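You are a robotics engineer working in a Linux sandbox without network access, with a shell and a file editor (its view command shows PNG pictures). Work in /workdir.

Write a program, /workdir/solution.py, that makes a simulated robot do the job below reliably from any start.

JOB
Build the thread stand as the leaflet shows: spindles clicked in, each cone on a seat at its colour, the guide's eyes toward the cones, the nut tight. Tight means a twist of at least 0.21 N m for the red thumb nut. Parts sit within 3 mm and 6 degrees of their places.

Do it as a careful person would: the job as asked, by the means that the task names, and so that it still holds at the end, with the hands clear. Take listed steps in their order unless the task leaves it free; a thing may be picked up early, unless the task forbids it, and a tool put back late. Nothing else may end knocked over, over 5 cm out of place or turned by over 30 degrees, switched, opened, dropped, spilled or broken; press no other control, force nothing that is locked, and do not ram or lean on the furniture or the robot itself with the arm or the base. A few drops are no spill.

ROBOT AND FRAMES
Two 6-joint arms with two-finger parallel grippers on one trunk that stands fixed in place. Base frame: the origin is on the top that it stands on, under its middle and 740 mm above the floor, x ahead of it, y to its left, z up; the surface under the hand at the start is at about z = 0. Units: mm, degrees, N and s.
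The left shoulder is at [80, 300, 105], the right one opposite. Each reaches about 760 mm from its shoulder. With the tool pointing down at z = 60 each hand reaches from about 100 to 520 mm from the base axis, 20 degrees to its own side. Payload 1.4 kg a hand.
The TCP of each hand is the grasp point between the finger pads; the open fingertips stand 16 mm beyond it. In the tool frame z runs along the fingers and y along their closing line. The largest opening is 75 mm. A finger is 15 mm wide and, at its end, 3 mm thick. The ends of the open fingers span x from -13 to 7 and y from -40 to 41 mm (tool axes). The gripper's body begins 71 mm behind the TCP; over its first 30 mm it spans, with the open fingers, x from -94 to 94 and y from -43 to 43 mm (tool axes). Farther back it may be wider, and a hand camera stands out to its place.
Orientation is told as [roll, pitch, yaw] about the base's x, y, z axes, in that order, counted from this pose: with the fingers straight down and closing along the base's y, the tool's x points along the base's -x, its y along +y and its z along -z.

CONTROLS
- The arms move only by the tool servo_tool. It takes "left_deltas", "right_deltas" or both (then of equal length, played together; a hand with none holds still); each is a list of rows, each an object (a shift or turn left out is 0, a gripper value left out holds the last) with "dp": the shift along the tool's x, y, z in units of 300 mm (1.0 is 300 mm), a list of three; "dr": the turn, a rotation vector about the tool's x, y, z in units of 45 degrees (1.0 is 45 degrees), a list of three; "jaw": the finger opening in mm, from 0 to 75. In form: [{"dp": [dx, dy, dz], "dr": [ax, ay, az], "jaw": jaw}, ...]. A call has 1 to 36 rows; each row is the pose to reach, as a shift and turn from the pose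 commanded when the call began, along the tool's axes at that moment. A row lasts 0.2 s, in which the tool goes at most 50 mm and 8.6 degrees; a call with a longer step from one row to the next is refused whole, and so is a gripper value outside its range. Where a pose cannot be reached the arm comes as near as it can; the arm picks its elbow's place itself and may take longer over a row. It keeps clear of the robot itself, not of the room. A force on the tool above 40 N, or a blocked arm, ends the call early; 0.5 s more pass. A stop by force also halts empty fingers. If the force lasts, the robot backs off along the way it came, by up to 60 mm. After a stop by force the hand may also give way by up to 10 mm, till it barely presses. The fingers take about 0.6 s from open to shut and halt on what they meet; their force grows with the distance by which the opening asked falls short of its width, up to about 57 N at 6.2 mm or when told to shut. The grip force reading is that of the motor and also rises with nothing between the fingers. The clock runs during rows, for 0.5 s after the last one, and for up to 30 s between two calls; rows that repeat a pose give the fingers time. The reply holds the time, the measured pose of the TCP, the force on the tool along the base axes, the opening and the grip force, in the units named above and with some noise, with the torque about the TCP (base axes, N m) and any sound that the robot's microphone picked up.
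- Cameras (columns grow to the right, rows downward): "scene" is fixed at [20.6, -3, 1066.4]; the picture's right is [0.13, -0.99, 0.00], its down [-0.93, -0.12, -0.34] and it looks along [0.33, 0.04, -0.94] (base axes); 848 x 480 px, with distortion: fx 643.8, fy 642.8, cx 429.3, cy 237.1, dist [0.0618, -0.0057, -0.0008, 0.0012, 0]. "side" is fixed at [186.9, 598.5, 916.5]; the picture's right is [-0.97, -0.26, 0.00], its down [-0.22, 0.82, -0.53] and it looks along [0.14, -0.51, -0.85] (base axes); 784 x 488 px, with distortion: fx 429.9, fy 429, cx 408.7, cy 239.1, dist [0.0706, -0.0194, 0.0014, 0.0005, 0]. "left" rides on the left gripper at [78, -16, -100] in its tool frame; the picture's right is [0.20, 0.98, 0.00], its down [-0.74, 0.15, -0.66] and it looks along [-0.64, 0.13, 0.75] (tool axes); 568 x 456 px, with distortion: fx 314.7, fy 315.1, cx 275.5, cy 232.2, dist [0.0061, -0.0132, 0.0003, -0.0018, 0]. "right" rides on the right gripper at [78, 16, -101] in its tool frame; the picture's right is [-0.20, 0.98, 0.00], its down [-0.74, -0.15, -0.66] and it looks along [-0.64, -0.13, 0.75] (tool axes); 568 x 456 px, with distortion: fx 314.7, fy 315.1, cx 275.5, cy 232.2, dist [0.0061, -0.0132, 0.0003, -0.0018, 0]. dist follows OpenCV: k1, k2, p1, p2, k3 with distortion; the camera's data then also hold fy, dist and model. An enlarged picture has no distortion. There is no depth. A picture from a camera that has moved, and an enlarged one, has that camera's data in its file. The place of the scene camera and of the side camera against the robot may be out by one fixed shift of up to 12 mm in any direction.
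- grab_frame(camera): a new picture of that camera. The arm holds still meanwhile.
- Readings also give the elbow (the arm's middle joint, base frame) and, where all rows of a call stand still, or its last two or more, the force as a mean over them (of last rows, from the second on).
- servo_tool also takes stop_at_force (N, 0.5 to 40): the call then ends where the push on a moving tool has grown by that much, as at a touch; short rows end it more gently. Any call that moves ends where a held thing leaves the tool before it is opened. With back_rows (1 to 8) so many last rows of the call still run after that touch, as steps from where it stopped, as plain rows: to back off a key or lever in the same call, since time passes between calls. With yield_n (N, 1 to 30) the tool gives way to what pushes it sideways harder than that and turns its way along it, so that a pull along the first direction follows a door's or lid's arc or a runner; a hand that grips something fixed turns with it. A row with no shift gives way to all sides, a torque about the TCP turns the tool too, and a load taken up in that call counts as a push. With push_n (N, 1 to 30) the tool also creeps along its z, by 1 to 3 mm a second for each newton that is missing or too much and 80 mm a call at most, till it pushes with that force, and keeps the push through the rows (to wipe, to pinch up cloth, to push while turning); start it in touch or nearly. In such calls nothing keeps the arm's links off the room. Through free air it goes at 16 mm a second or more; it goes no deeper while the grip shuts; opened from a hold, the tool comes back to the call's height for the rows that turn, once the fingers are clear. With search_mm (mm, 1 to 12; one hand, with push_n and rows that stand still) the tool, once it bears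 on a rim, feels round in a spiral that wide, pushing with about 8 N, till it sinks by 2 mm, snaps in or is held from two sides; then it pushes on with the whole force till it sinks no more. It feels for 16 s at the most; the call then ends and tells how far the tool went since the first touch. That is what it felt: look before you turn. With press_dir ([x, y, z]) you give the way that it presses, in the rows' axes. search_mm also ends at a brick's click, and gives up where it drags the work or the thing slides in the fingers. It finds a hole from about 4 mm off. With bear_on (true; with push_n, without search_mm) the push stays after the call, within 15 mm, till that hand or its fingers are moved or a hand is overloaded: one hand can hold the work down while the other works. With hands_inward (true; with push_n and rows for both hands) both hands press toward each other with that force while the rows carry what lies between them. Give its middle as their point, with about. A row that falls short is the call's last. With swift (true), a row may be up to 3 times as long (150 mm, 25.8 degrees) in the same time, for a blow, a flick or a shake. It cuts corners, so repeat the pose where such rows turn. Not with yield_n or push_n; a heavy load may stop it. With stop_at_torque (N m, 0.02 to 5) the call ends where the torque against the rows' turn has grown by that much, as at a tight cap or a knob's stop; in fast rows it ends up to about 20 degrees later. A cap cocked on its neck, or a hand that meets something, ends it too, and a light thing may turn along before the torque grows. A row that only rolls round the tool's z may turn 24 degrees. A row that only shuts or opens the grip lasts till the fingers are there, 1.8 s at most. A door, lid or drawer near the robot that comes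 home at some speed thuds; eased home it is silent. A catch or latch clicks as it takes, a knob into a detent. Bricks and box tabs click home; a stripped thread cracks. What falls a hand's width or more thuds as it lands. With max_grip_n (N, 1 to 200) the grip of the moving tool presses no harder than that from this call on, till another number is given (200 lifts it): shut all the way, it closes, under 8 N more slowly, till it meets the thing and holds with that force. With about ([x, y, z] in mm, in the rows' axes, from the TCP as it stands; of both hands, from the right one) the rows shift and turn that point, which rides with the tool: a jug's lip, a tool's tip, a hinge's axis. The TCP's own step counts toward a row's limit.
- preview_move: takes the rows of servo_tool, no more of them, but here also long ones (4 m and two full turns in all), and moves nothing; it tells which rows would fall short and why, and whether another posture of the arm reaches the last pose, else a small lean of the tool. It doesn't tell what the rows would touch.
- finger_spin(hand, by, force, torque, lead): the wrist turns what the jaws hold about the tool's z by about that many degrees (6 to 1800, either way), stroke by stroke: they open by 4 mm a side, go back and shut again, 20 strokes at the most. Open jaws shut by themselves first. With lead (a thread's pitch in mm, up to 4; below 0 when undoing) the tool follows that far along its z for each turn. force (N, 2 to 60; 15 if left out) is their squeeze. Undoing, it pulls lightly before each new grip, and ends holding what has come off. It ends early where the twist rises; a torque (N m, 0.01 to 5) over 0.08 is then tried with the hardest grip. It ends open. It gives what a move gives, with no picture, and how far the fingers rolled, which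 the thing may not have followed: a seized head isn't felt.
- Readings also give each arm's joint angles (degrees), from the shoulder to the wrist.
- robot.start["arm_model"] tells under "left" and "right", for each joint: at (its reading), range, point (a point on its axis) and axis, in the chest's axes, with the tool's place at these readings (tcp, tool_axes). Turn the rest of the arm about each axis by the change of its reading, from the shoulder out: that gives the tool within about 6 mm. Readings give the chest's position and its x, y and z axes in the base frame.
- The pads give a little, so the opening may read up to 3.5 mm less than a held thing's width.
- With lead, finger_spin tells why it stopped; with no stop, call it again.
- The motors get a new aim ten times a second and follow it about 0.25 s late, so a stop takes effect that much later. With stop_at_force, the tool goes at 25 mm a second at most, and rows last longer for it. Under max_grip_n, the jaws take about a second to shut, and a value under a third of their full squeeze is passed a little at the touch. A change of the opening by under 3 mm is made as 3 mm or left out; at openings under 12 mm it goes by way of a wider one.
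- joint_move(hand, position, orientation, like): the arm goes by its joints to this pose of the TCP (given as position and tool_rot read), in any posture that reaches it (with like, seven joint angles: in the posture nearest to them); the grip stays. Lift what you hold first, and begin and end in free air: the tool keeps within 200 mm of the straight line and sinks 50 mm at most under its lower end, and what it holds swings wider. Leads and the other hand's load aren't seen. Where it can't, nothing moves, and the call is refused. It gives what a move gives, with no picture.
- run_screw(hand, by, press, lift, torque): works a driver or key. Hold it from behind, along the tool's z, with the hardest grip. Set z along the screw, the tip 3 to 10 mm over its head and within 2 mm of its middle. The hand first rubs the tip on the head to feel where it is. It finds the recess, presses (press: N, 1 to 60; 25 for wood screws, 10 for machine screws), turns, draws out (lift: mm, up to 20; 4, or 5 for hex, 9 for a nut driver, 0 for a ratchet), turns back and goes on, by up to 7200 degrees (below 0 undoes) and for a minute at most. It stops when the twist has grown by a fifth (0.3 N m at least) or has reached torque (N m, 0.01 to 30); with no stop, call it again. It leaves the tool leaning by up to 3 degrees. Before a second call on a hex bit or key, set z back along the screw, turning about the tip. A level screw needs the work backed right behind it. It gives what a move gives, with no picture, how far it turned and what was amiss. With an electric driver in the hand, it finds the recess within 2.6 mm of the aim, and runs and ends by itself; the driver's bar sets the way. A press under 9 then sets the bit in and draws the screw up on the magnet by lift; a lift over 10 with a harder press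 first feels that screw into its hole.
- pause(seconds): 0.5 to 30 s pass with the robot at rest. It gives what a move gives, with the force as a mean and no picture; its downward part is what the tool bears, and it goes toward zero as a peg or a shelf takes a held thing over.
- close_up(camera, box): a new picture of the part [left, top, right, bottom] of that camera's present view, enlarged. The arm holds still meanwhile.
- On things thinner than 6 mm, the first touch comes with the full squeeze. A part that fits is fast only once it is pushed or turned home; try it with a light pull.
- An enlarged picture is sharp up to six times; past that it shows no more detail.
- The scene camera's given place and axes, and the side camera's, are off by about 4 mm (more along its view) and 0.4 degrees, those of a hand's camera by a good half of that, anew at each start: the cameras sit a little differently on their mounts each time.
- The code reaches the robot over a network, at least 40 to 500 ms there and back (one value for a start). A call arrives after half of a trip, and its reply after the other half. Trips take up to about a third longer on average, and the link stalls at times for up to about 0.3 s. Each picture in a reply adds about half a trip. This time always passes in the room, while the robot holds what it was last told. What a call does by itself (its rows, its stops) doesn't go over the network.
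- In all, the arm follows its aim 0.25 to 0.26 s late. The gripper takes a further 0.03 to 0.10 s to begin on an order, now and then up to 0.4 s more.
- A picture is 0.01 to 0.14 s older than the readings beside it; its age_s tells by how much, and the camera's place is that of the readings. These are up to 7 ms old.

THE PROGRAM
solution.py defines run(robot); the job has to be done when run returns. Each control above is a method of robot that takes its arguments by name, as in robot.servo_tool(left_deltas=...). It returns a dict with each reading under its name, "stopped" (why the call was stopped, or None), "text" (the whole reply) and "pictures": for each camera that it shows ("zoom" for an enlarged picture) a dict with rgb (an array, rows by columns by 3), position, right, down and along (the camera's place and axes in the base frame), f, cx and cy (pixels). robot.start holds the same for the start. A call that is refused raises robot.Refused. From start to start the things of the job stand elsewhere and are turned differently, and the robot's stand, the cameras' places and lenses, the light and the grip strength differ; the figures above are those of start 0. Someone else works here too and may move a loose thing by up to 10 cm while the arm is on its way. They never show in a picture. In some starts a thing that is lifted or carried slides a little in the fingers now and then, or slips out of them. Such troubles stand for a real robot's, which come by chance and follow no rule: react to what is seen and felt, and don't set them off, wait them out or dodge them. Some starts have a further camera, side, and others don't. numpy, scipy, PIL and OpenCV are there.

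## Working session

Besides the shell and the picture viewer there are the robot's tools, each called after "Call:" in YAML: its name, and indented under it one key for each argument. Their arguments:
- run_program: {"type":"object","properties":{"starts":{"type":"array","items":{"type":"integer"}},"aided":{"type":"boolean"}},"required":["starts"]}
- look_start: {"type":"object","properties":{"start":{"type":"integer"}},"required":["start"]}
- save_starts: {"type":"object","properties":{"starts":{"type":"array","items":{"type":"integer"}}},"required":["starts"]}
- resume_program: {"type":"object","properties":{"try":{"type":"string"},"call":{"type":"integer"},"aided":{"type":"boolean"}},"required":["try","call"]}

Start 0 reads:
clock: 0.0
left_position: [396.4, 295.2, 130.3]
left_tool_rot: [-0.5, 0.5, 0.1]
left_contact_force: [0.0, -0.1, 0.1]
left_wrist_torque: [0.02, -0.02, -0.01]
left_gripper_width: 74.9
left_gripper_force: 0.0
left_joint angles: [0.5, 25.0, 0.0, 72.9, 82.5, 89.5, 0.6]
left_elbow: [191.0, 299.1, 344.1]
right_position: [302.5, -420.6, 124.1]
right_tool_rot: [-0.1, 0.1, -0.2]
right_contact_force: [0.0, -0.4, -0.8]
right_wrist_torque: [0.03, 0.02, -0.01]
right_gripper_width: 74.9
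right_gripper_force: 0.0
right_joint angles: [-22.8, 8.5, 0.0, 95.7, 75.9, 90.1, -22.6]
right_elbow: [114.1, -323.1, 366.3]
chest position: [-0.0, 0.1, 105.0]
chest axes: [[1.0, 0.0, 0.0], [0.0, 1.0, 0.0], [0.0, 0.0, 1.0]]
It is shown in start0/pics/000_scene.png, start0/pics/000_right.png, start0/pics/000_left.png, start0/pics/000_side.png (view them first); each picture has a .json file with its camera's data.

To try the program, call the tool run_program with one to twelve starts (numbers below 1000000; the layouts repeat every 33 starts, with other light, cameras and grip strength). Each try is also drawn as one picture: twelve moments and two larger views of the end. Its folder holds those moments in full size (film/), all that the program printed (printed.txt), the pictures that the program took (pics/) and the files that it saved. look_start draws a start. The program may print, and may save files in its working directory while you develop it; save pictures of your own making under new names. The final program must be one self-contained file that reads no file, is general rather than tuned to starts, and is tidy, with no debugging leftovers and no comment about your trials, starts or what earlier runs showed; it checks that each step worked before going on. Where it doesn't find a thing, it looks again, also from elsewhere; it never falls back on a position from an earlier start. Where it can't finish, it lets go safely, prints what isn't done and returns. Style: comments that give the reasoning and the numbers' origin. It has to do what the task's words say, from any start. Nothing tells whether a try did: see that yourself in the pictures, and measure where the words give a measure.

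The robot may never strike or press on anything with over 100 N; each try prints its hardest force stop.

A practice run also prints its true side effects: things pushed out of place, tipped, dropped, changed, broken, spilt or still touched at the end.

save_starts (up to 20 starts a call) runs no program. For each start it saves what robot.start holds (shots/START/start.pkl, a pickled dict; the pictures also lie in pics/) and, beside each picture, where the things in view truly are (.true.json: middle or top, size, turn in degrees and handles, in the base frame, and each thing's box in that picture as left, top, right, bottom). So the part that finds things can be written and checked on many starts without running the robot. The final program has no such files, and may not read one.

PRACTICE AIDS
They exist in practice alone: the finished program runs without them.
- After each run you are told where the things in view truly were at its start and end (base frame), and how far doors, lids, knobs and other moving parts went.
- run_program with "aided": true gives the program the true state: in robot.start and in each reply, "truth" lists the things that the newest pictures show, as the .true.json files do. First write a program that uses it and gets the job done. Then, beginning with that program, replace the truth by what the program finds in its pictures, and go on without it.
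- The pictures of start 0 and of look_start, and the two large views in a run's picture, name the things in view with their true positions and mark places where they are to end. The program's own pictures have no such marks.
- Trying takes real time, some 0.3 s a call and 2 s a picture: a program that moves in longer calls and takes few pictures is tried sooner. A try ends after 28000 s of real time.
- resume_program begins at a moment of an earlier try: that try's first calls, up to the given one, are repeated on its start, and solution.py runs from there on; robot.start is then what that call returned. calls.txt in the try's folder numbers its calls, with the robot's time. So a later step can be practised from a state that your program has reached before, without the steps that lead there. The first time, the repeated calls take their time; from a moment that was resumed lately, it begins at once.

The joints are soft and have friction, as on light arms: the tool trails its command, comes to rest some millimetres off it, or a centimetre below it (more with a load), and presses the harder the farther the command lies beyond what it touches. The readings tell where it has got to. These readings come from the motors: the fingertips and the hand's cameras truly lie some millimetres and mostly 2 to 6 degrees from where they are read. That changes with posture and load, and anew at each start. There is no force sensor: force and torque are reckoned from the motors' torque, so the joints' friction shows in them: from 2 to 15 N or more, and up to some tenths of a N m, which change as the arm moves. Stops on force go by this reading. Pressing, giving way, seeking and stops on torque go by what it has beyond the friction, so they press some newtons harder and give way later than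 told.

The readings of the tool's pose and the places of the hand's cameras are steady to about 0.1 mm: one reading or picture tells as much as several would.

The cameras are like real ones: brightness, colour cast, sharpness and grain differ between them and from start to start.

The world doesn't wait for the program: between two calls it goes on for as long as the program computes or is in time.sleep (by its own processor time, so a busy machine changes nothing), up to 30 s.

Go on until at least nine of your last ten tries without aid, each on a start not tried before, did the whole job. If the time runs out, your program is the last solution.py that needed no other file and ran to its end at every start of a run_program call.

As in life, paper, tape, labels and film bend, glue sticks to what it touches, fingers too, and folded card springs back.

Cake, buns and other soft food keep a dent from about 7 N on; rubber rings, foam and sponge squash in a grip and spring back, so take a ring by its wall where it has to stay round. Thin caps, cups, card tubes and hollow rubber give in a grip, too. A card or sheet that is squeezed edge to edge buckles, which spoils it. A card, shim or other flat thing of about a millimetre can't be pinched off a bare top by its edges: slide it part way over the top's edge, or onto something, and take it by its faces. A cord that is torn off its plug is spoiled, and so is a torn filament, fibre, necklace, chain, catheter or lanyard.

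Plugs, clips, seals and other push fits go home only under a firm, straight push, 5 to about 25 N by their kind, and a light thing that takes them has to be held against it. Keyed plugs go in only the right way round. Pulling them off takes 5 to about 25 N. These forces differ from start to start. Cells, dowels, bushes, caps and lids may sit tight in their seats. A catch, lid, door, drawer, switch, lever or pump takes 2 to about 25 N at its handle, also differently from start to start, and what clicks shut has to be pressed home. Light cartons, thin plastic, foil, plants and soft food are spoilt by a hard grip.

```bash
cd /workdir; ls -laR . | head -60; for f in start0/pics/*.json; do echo $f; cat $f; echo; done; nproc; free -g; python3 -V
```

```text
.:
total 16
drwxr-xr-x  4 agent agent 4096 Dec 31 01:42 .
drwxr-xr-x 22 root  root  4096 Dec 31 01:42 ..
drwxr-xr-x  2 agent agent 4096 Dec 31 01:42 pics
drwxr-xr-x  3 agent agent 4096 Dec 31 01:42 start0

./pics:
total 8
drwxr-xr-x 2 agent agent 4096 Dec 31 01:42 .
drwxr-xr-x 4 agent agent 4096 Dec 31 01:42 ..

./start0:
total 12
drwxr-xr-x 3 agent agent 4096 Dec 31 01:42 .
drwxr-xr-x 4 agent agent 4096 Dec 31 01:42 ..
drwxr-xr-x 2 agent agent 4096 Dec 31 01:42 pics

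./start0/pics:
total 1840
drwxr-xr-x 2 agent agent   4096 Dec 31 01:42 .
drwxr-xr-x 3 agent agent   4096 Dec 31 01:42 ..
-rw-r--r-- 1 agent agent    273 Jan  1  1970 000_left.json
-rw-r--r-- 1 agent agent 373220 Jan  1  1970 000_left.png
-rw-r--r-- 1 agent agent    277 Jan  1  1970 000_right.json
-rw-r--r-- 1 agent agent 297512 Jan  1  1970 000_right.png
-rw-r--r-- 1 agent agent    273 Jan  1  1970 000_scene.json
-rw-r--r-- 1 agent agent 572816 Jan  1  1970 000_scene.png
-rw-r--r-- 1 agent agent    273 Jan  1  1970 000_side.json
-rw-r--r-- 1 agent agent 607025 Jan  1  1970 000_side.png
start0/pics/000_left.json
{"position": [319.5, 280.2, 231.2], "right": [-0.2051, 0.9788, -0.0068], "down": [0.7425, 0.16, 0.6504], "along": [0.6377, 0.1283, -0.7595], "f": 314.7, "cx": 275.5, "cy": 232.2, "fy": 315.1, "dist": [0.0061, -0.0132, 0.0003, -0.0018, 0], "model": "radial", "age_s": 0.027}
start0/pics/000_right.json
{"position": [225.0, -404.7, 225.0], "right": [0.2053, 0.9787, -0.0011], "down": [0.7384, -0.1542, 0.6566], "along": [0.6424, -0.1356, -0.7542], "f": 314.7, "cx": 275.5, "cy": 232.2, "fy": 315.1, "dist": [0.0061, -0.0132, 0.0003, -0.0018, 0], "model": "radial", "age_s": 0.038}
start0/pics/000_scene.json
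{"position": [20.6, -3.0, 1066.4], "right": [0.1312, -0.9914, 0.0], "down": [-0.9331, -0.1235, -0.3376], "along": [0.3347, 0.0443, -0.9413], "f": 643.8, "cx": 429.3, "cy": 237.1, "fy": 642.8, "dist": [0.0618, -0.0057, -0.0008, 0.0012, 0], "model": "radial", "age_s": 0.035}
start0/pics/000_side.json
{"position": [186.9, 598.5, 916.5], "right": [-0.9658, -0.2593, 0.0], "down": [-0.2195, 0.8173, -0.5328], "along": [0.1382, -0.5145, -0.8463], "f": 429.9, "cx": 408.7, "cy": 239.1, "fy": 429.0, "dist": [0.0706, -0.0194, 0.0014, 0.0005, 0], "model": "radial", "age_s": 0.03}
2
               total        used        free      shared  buff/cache   available
Mem:               3           0           3           0           0           3
Swap:              0           0           0
Python 3.13.15
```

View /workdir/start0/pics/000_scene.png

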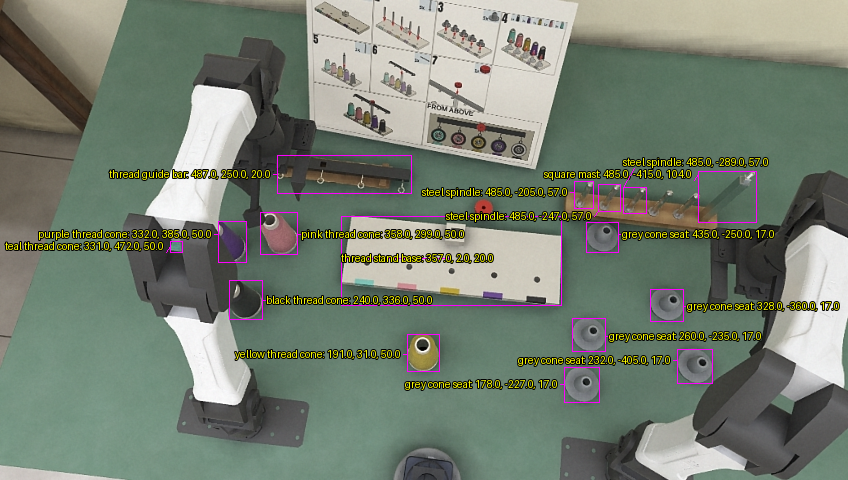

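View /workdir/start0/pics/000_side.png

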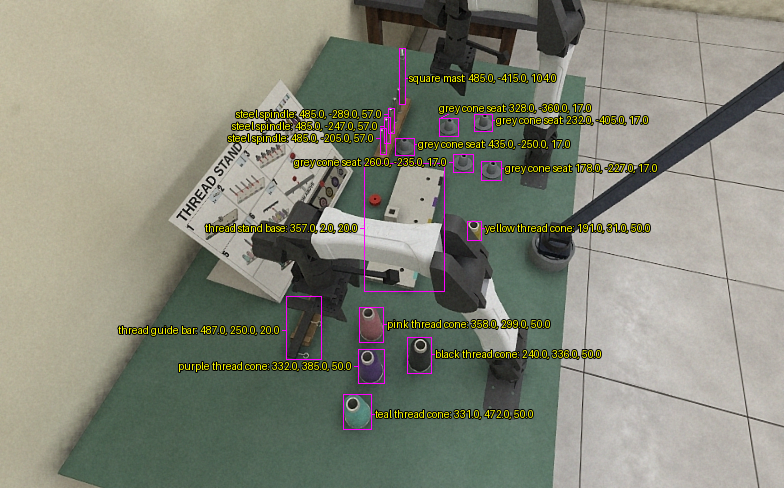

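View /workdir/start0/pics/000_left.png

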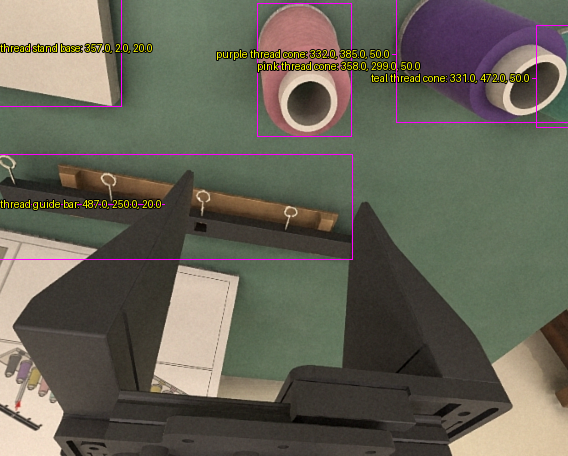

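View /workdir/start0/pics/000_right.png

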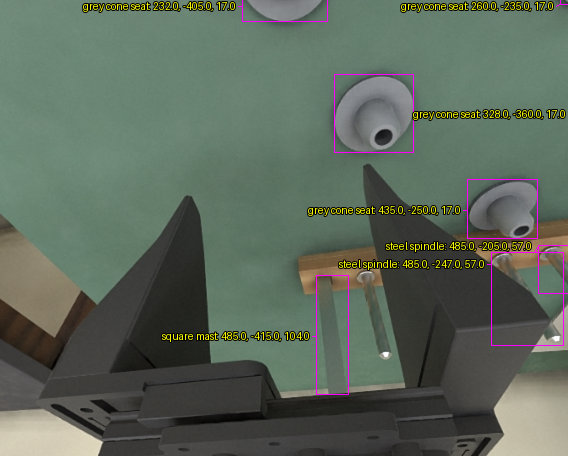

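Call:
save_starts:
  starts: [0,1,2,3,4,5,6,7,8,9,10,11,12,13,14,15,16,17,18,19]

```text
shots/0: start.pkl, pics/000_scene.true.json, pics/000_right.true.json, pics/000_left.true.json, pics/000_side.true.json
shots/1: start.pkl, pics/000_scene.true.json, pics/000_right.true.json, pics/000_left.true.json, pics/000_side.true.json
shots/2: start.pkl, pics/000_scene.true.json, pics/000_right.true.json, pics/000_left.true.json, pics/000_side.true.json
shots/3: start.pkl, pics/000_scene.true.json, pics/000_right.true.json, pics/000_left.true.json, pics/000_side.true.json
shots/4: start.pkl, pics/000_scene.true.json, pics/000_right.true.json, pics/000_left.true.json, pics/000_side.true.json
start 5: the simulator could not run this start; take another
shots/6: start.pkl, pics/000_scene.true.json, pics/000_right.true.json, pics/000_left.true.json, pics/000_side.true.json
shots/7: start.pkl, pics/000_scene.true.json, pics/000_right.true.json, pics/000_left.true.json, pics/000_side.true.json
shots/8: start.pkl, pics/000_scene.true.json, pics/000_right.true.json, pics/000_left.true.json, pics/000_side.true.json
shots/9: start.pkl, pics/000_scene.true.json, pics/000_right.true.json, pics/000_left.true.json, pics/000_side.true.json
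shots/10: start.pkl, pics/000_scene.true.json, pics/000_right.true.json, pics/000_left.true.json, pics/000_side.true.json
shots/11: start.pkl, pics/000_scene.true.json, pics/000_right.true.json, pics/000_left.true.json, pics/000_side.true.json
shots/12: start.pkl, pics/000_scene.true.json, pics/000_right.true.json, pics/000_left.true.json, pics/000_side.true.json
shots/13: start.pkl, pics/000_scene.true.json, pics/000_right.true.json, pics/000_left.true.json, pics/000_side.true.json
shots/14: start.pkl, pics/000_scene.true.json, pics/000_right.true.json, pics/000_left.true.json, pics/000_side.true.json
shots/15: start.pkl, pics/000_scene.true.json, pics/000_right.true.json, pics/000_left.true.json, pics/000_side.true.json
shots/16: start.pkl, pics/000_scene.true.json, pics/000_right.true.json, pics/000_left.true.json, pics/000_side.true.json
shots/17: start.pkl, pics/000_scene.true.json, pics/000_right.true.json, pics/000_left.true.json, pics/000_side.true.json
shots/18: start.pkl, pics/000_scene.true.json, pics/000_right.true.json, pics/000_left.true.json, pics/000_side.true.json
shots/19: start.pkl, pics/000_scene.true.json, pics/000_right.true.json, pics/000_left.true.json, pics/000_side.true.json
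```

Call:
save_starts:
  starts: [20,21,22,23,24,25,26,27,28,29,30,31,32,33,34,35,36,37,38,39]

```text
shots/20: start.pkl, pics/000_scene.true.json, pics/000_right.true.json, pics/000_left.true.json, pics/000_side.true.json
shots/21: start.pkl, pics/000_scene.true.json, pics/000_right.true.json, pics/000_left.true.json, pics/000_side.true.json
shots/22: start.pkl, pics/000_scene.true.json, pics/000_right.true.json, pics/000_left.true.json, pics/000_side.true.json
shots/23: start.pkl, pics/000_scene.true.json, pics/000_right.true.json, pics/000_left.true.json, pics/000_side.true.json
shots/24: start.pkl, pics/000_scene.true.json, pics/000_right.true.json, pics/000_left.true.json, pics/000_side.true.json
shots/25: start.pkl, pics/000_scene.true.json, pics/000_right.true.json, pics/000_left.true.json, pics/000_side.true.json
shots/26: start.pkl, pics/000_scene.true.json, pics/000_right.true.json, pics/000_left.true.json, pics/000_side.true.json
shots/27: start.pkl, pics/000_scene.true.json, pics/000_right.true.json, pics/000_left.true.json, pics/000_side.true.json
shots/28: start.pkl, pics/000_scene.true.json, pics/000_right.true.json, pics/000_left.true.json, pics/000_side.true.json
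shots/29: start.pkl, pics/000_scene.true.json, pics/000_right.true.json, pics/000_left.true.json, pics/000_side.true.json
shots/30: start.pkl, pics/000_scene.true.json, pics/000_right.true.json, pics/000_left.true.json, pics/000_side.true.json
shots/31: start.pkl, pics/000_scene.true.json, pics/000_right.true.json, pics/000_left.true.json, pics/000_side.true.json
shots/32: start.pkl, pics/000_scene.true.json, pics/000_right.true.json, pics/000_left.true.json, pics/000_side.true.json
shots/33: start.pkl, pics/000_scene.true.json, pics/000_right.true.json, pics/000_left.true.json, pics/000_side.true.json
shots/34: start.pkl, pics/000_scene.true.json, pics/000_right.true.json, pics/000_left.true.json, pics/000_side.true.json
shots/35: start.pkl, pics/000_scene.true.json, pics/000_right.true.json, pics/000_left.true.json, pics/000_side.true.json
shots/36: start.pkl, pics/000_scene.true.json, pics/000_right.true.json, pics/000_left.true.json, pics/000_side.true.json
shots/37: start.pkl, pics/000_scene.true.json, pics/000_right.true.json, pics/000_left.true.json, pics/000_side.true.json
start 38: the simulator could not run this start; take another
shots/39: start.pkl, pics/000_scene.true.json, pics/000_right.true.json, pics/000_left.true.json, pics/000_side.true.json
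```

```bash
cd /workdir; ls -la shots/0 shots/0/pics shots/1/pics; cat shots/0/pics/000_scene.true.json; echo; python3 -c "
import pickle
d=pickle.load(open('shots/0/start.pkl','rb'))
for k,v in d.items():
    if k=='pictures':
        for c,p in v.items(): print(c,{a:(b if a!='rgb' else b.shape) for a,b in p.items()})
    else: print(k,':',v)
"; pip list 2>/dev/null
```

```text
shots/0:
total 3852
drwxr-xr-x  3 agent agent    4096 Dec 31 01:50 .
drwxr-xr-x 40 agent agent    4096 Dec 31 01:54 ..
drwxr-xr-x  2 agent agent    4096 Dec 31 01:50 pics
-rw-r--r--  1 agent agent 3928437 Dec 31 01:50 start.pkl

shots/0/pics:
total 1880
drwxr-xr-x 2 agent agent   4096 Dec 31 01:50 .
drwxr-xr-x 3 agent agent   4096 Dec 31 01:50 ..
-rw-r--r-- 1 agent agent    273 Jan  1  1970 000_left.json
-rw-r--r-- 1 agent agent 391969 Jan  1  1970 000_left.png
-rw-r--r-- 1 agent agent   2442 Jan  1  1970 000_left.true.json
-rw-r--r-- 1 agent agent    277 Jan  1  1970 000_right.json
-rw-r--r-- 1 agent agent 300509 Jan  1  1970 000_right.png
-rw-r--r-- 1 agent agent   2500 Jan  1  1970 000_right.true.json
-rw-r--r-- 1 agent agent    273 Jan  1  1970 000_scene.json
-rw-r--r-- 1 agent agent 568932 Jan  1  1970 000_scene.png
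-rw-r--r-- 1 agent agent   2767 Jan  1  1970 000_scene.true.json
-rw-r--r-- 1 agent agent    273 Jan  1  1970 000_side.json
-rw-r--r-- 1 agent agent 617902 Jan  1  1970 000_side.png
-rw-r--r-- 1 agent agent   2766 Jan  1  1970 000_side.true.json

shots/1/pics:
total 1936
drwxr-xr-x 2 agent agent   4096 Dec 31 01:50 .
drwxr-xr-x 3 agent agent   4096 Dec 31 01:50 ..
-rw-r--r-- 1 agent agent    272 Jan  1  1970 000_left.json
-rw-r--r-- 1 agent agent 360167 Jan  1  1970 000_left.png
-rw-r--r-- 1 agent agent   2415 Jan  1  1970 000_left.true.json
-rw-r--r-- 1 agent agent    275 Jan  1  1970 000_right.json
-rw-r--r-- 1 agent agent 338967 Jan  1  1970 000_right.png
-rw-r--r-- 1 agent agent   2528 Jan  1  1970 000_right.true.json
-rw-r--r-- 1 agent agent    275 Jan  1  1970 000_scene.json
-rw-r--r-- 1 agent agent 666762 Jan  1  1970 000_scene.png
-rw-r--r-- 1 agent agent   2765 Jan  1  1970 000_scene.true.json
-rw-r--r-- 1 agent agent    275 Jan  1  1970 000_side.json
-rw-r--r-- 1 agent agent 570484 Jan  1  1970 000_side.png
-rw-r--r-- 1 agent agent   2737 Jan  1  1970 000_side.true.json
{"time_s": 0.0, "things": [{"name": "thread stand base", "centre": [357.0, 2.0, 20.0], "size": [364.0, 120.0, 40.0], "yaw": -89.0, "tilt": 0, "foot_top_z": [0.0, 40.0], "box": [341, 216, 561, 305]}, {"name": "grey cone seat", "centre": [178.0, -227.0, 17.0], "size": [54.0, 51.0, 34.0], "yaw": 94.0, "tilt": 0, "foot_top_z": [0.0, 34.0], "box": [564, 367, 599, 402]}, {"name": "teal thread cone", "centre": [331.0, 472.0, 50.0], "size": [51.0, 48.0, 100.0], "yaw": -114.0, "tilt": 0, "foot_top_z": [0.0, 100.0], "box": [170, 241, 182, 252]}, {"name": "grey cone seat", "centre": [260.0, -235.0, 17.0], "size": [54.0, 51.0, 34.0], "yaw": -137.0, "tilt": 0, "foot_top_z": [0.0, 34.0], "box": [572, 318, 605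, 351]}, {"name": "pink thread cone", "centre": [358.0, 299.0, 50.0], "size": [51.0, 48.0, 100.0], "yaw": -67.0, "tilt": 0, "foot_top_z": [0.0, 100.0], "box": [260, 212, 297, 254]}, {"name": "grey cone seat", "centre": [232.0, -405.0, 17.0], "size": [54.0, 51.0, 34.0], "yaw": 169.0, "tilt": 0, "foot_top_z": [0.0, 34.0], "box": [677, 349, 712, 383]}, {"name": "yellow thread cone", "centre": [191.0, 31.0, 50.0], "size": [51.0, 48.0, 100.0], "yaw": 11.0, "tilt": 0, "foot_top_z": [0.0, 100.0], "box": [407, 334, 439, 371]}, {"name": "grey cone seat", "centre": [435.0, -250.0, 17.0], "size": [54.0, 51.0, 34.0], "yaw": 90.0, "tilt": 0, "foot_top_z": [0.0, 34.0], "box": [586, 222, 618, 252]}, {"name": "purple thread cone", "centre": [332.0, 385.0, 50.0], "size": [51.0, 48.0, 100.0], "yaw": 79.0, "tilt": 0, "foot_top_z": [0.0, 100.0], "box": [218, 221, 246, 262]}, {"name": "grey cone seat", "centre": [328.0, -360.0, 17.0], "size": [54.0, 51.0, 34.0], "yaw": 111.0, "tilt": 0, "foot_top_z": [0.0, 34.0], "box": [650, 289, 683, 321]}, {"name": "black thread cone", "centre": [240.0, 336.0, 50.0], "size": [51.0, 48.0, 100.0], "yaw": -149.0, "tilt": 0, "foot_top_z": [0.0, 100.0], "box": [229, 280, 262, 319]}, {"name": "square mast", "centre": [485.0, -415.0, 104.0], "size": [14.0, 14.0, 193.0], "yaw": -90.0, "tilt": 0, "foot_top_z": [7.0, 200.0], "box": [698, 171, 756, 222]}, {"name": "thread guide bar", "centre": [487.0, 250.0, 20.0], "size": [310.0, 46.0, 12.0], "yaw": -90.0, "tilt": 0, "foot_top_z": [14.0, 26.0], "box": [277, 155, 411, 193]}, {"name": "steel spindle", "centre": [485.0, -205.0, 57.0], "size": [18.0, 18.0, 96.0], "yaw": 90.0, "tilt": 0, "foot_top_z": [9.0, 105.0], "box": [574, 181, 593, 208]}, {"name": "steel spindle", "centre": [485.0, -247.0, 57.0], "size": [18.0, 18.0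, 96.0], "yaw": 90.0, "tilt": 0, "foot_top_z": [9.0, 105.0], "box": [598, 184, 620, 211]}, {"name": "steel spindle", "centre": [485.0, -289.0, 57.0], "size": [18.0, 18.0, 96.0], "yaw": 90.0, "tilt": 0, "foot_top_z": [9.0, 105.0], "box": [623, 187, 646, 213]}]}
stopped : None
text : clock: 0.0
left_position: [396.4, 295.2, 130.3]
left_tool_rot: [-0.5, 0.5, 0.1]
left_contact_force: [0.0, -0.1, 0.1]
left_wrist_torque: [0.02, -0.02, -0.01]
left_gripper_width: 74.9
left_gripper_force: 0.0
left_joint angles: [0.5, 25.0, 0.0, 72.9, 82.5, 89.5, 0.6]
left_elbow: [191.0, 299.1, 344.1]
right_position: [302.5, -420.6, 124.1]
right_tool_rot: [-0.1, 0.1, -0.2]
right_contact_force: [0.0, -0.4, -0.8]
right_wrist_torque: [0.03, 0.02, -0.01]
right_gripper_width: 74.9
right_gripper_force: 0.0
right_joint angles: [-22.8, 8.5, 0.0, 95.7, 75.9, 90.1, -22.6]
right_elbow: [114.1, -323.1, 366.3]
chest position: [-0.0, 0.1, 105.0]
chest axes: [[1.0, 0.0, 0.0], [0.0, 1.0, 0.0], [0.0, 0.0, 1.0]]
clock : 0.0
left_position : [396.4, 295.2, 130.3]
left_tool_rot : [-0.5, 0.5, 0.1]
left_contact_force : [0.0, -0.1, 0.1]
left_wrist_torque : [0.02, -0.02, -0.01]
left_gripper_width : 74.9
left_gripper_force : 0.0
left_joint angles : [0.5, 25.0, 0.0, 72.9, 82.5, 89.5, 0.6]
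left_elbow : [191.0, 299.1, 344.1]
right_position : [302.5, -420.6, 124.1]
right_tool_rot : [-0.1, 0.1, -0.2]
right_contact_force : [0.0, -0.4, -0.8]
right_wrist_torque : [0.03, 0.02, -0.01]
right_gripper_width : 74.9
right_gripper_force : 0.0
right_joint angles : [-22.8, 8.5, 0.0, 95.7, 75.9, 90.1, -22.6]
right_elbow : [114.1, -323.1, 366.3]
chest position : [-0.0, 0.1, 105.0]
chest axes : [[1.0, 0.0, 0.0], [0.0, 1.0, 0.0], [0.0, 0.0, 1.0]]
scene {'position': array([  20.6,   -3. , 1066.4]), 'right': array([ 0.1312, -0.9914,  0.    ]), 'down': array([-0.9331, -0.1235, -0.3376]), 'along': array([ 0.3347,  0.0443, -0.9413]), 'f': 643.8, 'cx': 429.3, 'cy': 237.1, 'fy': 642.8, 'dist': array([ 0.0618, -0.0057, -0.0008,  0.0012,  0.    ]), 'model': 'radial', 'age_s': 0.035, 'rgb': (480, 848, 3)}
right {'position': array([ 225. , -404.7,  225. ]), 'right': array([ 0.2053,  0.9787, -0.0011]), 'down': array([ 0.7384, -0.1542,  0.6566]), 'along': array([ 0.6424, -0.1356, -0.7542]), 'f': 314.7, 'cx': 275.5, 'cy': 232.2, 'fy': 315.1, 'dist': array([ 0.0061, -0.0132,  0.0003, -0.0018,  0.    ]), 'model': 'radial', 'age_s': 0.038, 'rgb': (456, 568, 3)}
left {'position': array([319.5, 280.2, 231.2]), 'right': array([-0.2051,  0.9788, -0.0068]), 'down': array([0.7425, 0.16  , 0.6504]), 'along': array([ 0.6377,  0.1283, -0.7595]), 'f': 314.7, 'cx': 275.5, 'cy': 232.2, 'fy': 315.1, 'dist': array([ 0.0061, -0.0132,  0.0003, -0.0018,  0.    ]), 'model': 'radial', 'age_s': 0.027, 'rgb': (456, 568, 3)}
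side {'position': array([186.9, 598.5, 916.5]), 'right': array([-0.9658, -0.2593,  0.    ]), 'down': array([-0.2195,  0.8173, -0.5328]), 'along': array([ 0.1382, -0.5145, -0.8463]), 'f': 429.9, 'cx': 408.7, 'cy': 239.1, 'fy': 429.0, 'dist': array([ 0.0706, -0.0194,  0.0014,  0.0005,  0.    ]), 'model': 'radial', 'age_s': 0.03, 'rgb': (488, 784, 3)}
arm_model : {'left': {'at': [0.48, 24.96, 0.0, 72.95, 82.55, 89.49, 0.57], 'range': [[-148.0, 173.0], [-88.0, 118.0], [0.0, 0.0], [2.0, 175.0], [-88.0, 88.0], [2.0, 178.0], [-118.0, 118.0]], 'point': [[60.0, 300.0, -40.9], [80.0, 299.8, 0.0], [80.0, 299.8, 0.0], [191.4, 298.9, 239.4], [442.3, 296.7, 265.1], [481.2, 296.4, 190.8], [441.4, 296.5, 155.8]], 'axis': [[0.0, 0.0, -1.0], [0.0085, 1.0, 0.0], [0.0, 0.0, 0.0], [0.0085, 1.0, 0.0], [0.0085, 1.0, 0.0], [0.9999, -0.0085, -0.0079], [0.008, 0.0089, 0.9999]], 'slides': [False, False, False, False, False, False, False], 'tcp': [396.4, 295.2, 25.2], 'tool_axes': [[-1.0, -0.0014, 0.008], [-0.0015, 1.0, -0.0089], [-0.008, -0.0089, -0.9999]]}, 'right': {'at': [-22.77, 8.5, 0.0, 95.69, 75.85, 90.13, -22.6], 'range': [[-148.0, 173.0], [-88.0, 118.0], [0.0, 0.0], [2.0, 175.0], [-88.0, 88.0], [2.0, 178.0], [-118.0, 118.0]], 'point': [[60.0, -300.0, -40.9], [78.5, -307.7, 0.0], [78.5, -307.7, 0.0], [114.4, -322.8, 261.1], [347.0, -420.5, 259.2], [383.4, -435.8, 185.2], [346.9, -420.5, 149.9]], 'axis': [[0.0, 0.0, 1.0], [0.3871, 0.922, 0.0], [0.0, 0.0, 0.0], [0.3871, 0.922, 0.0], [0.3871, 0.922, 0.0], [-0.922, 0.3871, 0.0008], [-0.0017, -0.0018, -1.0]], 'slides': [False, False, False, False, False, False, False], 'tcp': [302.7, -420.6, 19.0], 'tool_axes': [[-1.0, 0.003, 0.0017], [0.003, 1.0, -0.0018], [-0.0017, -0.0018, -1.0]]}}
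```

```bash
cd /workdir; python3 -c "
import cv2, numpy, scipy, PIL; print(cv2.__version__, numpy.__version__, scipy.__version__, PIL.__version__)
try:
    import matplotlib; print('mpl')
except Exception as e: print(e)
"; which gcc g++ cc; mkdir -p dev; cat > dev/montage.py <<'E'
import cv2, numpy as np, sys
def montage(files, cols, out, scale=1.0, label=True):
    ims=[]
    for f in files:
        im=cv2.imread(f) if isinstance(f,str) else f
        if scale!=1: im=cv2.resize(im,None,fx=scale,fy=scale,interpolation=cv2.INTER_AREA if scale<1 else cv2.INTER_CUBIC)
        if label and isinstance(f,str): cv2.putText(im,f[-40:],(5,15),0,0.5,(0,255,255),1)
        ims.append(im)
    h=max(i.shape[0] for i in ims); w=max(i.shape[1] for i in ims)
    rows=(len(ims)+cols-1)//cols
    M=np.zeros((rows*h,cols*w,3),np.uint8)
    for k,i in enumerate(ims):
        M[(k//cols)*h:(k//cols)*h+i.shape[0],(k%cols)*w:(k%cols)*w+i.shape[1]]=i
    cv2.imwrite(out,M)
if __name__=='__main__':
    montage(sys.argv[4:],int(sys.argv[2]),sys.argv[1],float(sys.argv[3]))
E
python3 dev/montage.py dev/m1.png 2 1 shots/{0,1,2,3,4,6}/pics/000_scene.png; python3 dev/montage.py dev/m2.png 2 1 shots/{7,8,9,10,11,12}/pics/000_scene.png
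```

```text
4.12.0 2.3.5 1.16.1 12.3.0
No module named 'matplotlib'which: no gcc in (/usr/local/sbin:/usr/local/bin:/usr/sbin:/usr/bin:/sbin:/bin)
which: no g++ in (/usr/local/sbin:/usr/local/bin:/usr/sbin:/usr/bin:/sbin:/bin)
which: no cc in (/usr/local/sbin:/usr/local/bin:/usr/sbin:/usr/bin:/sbin:/bin)
```

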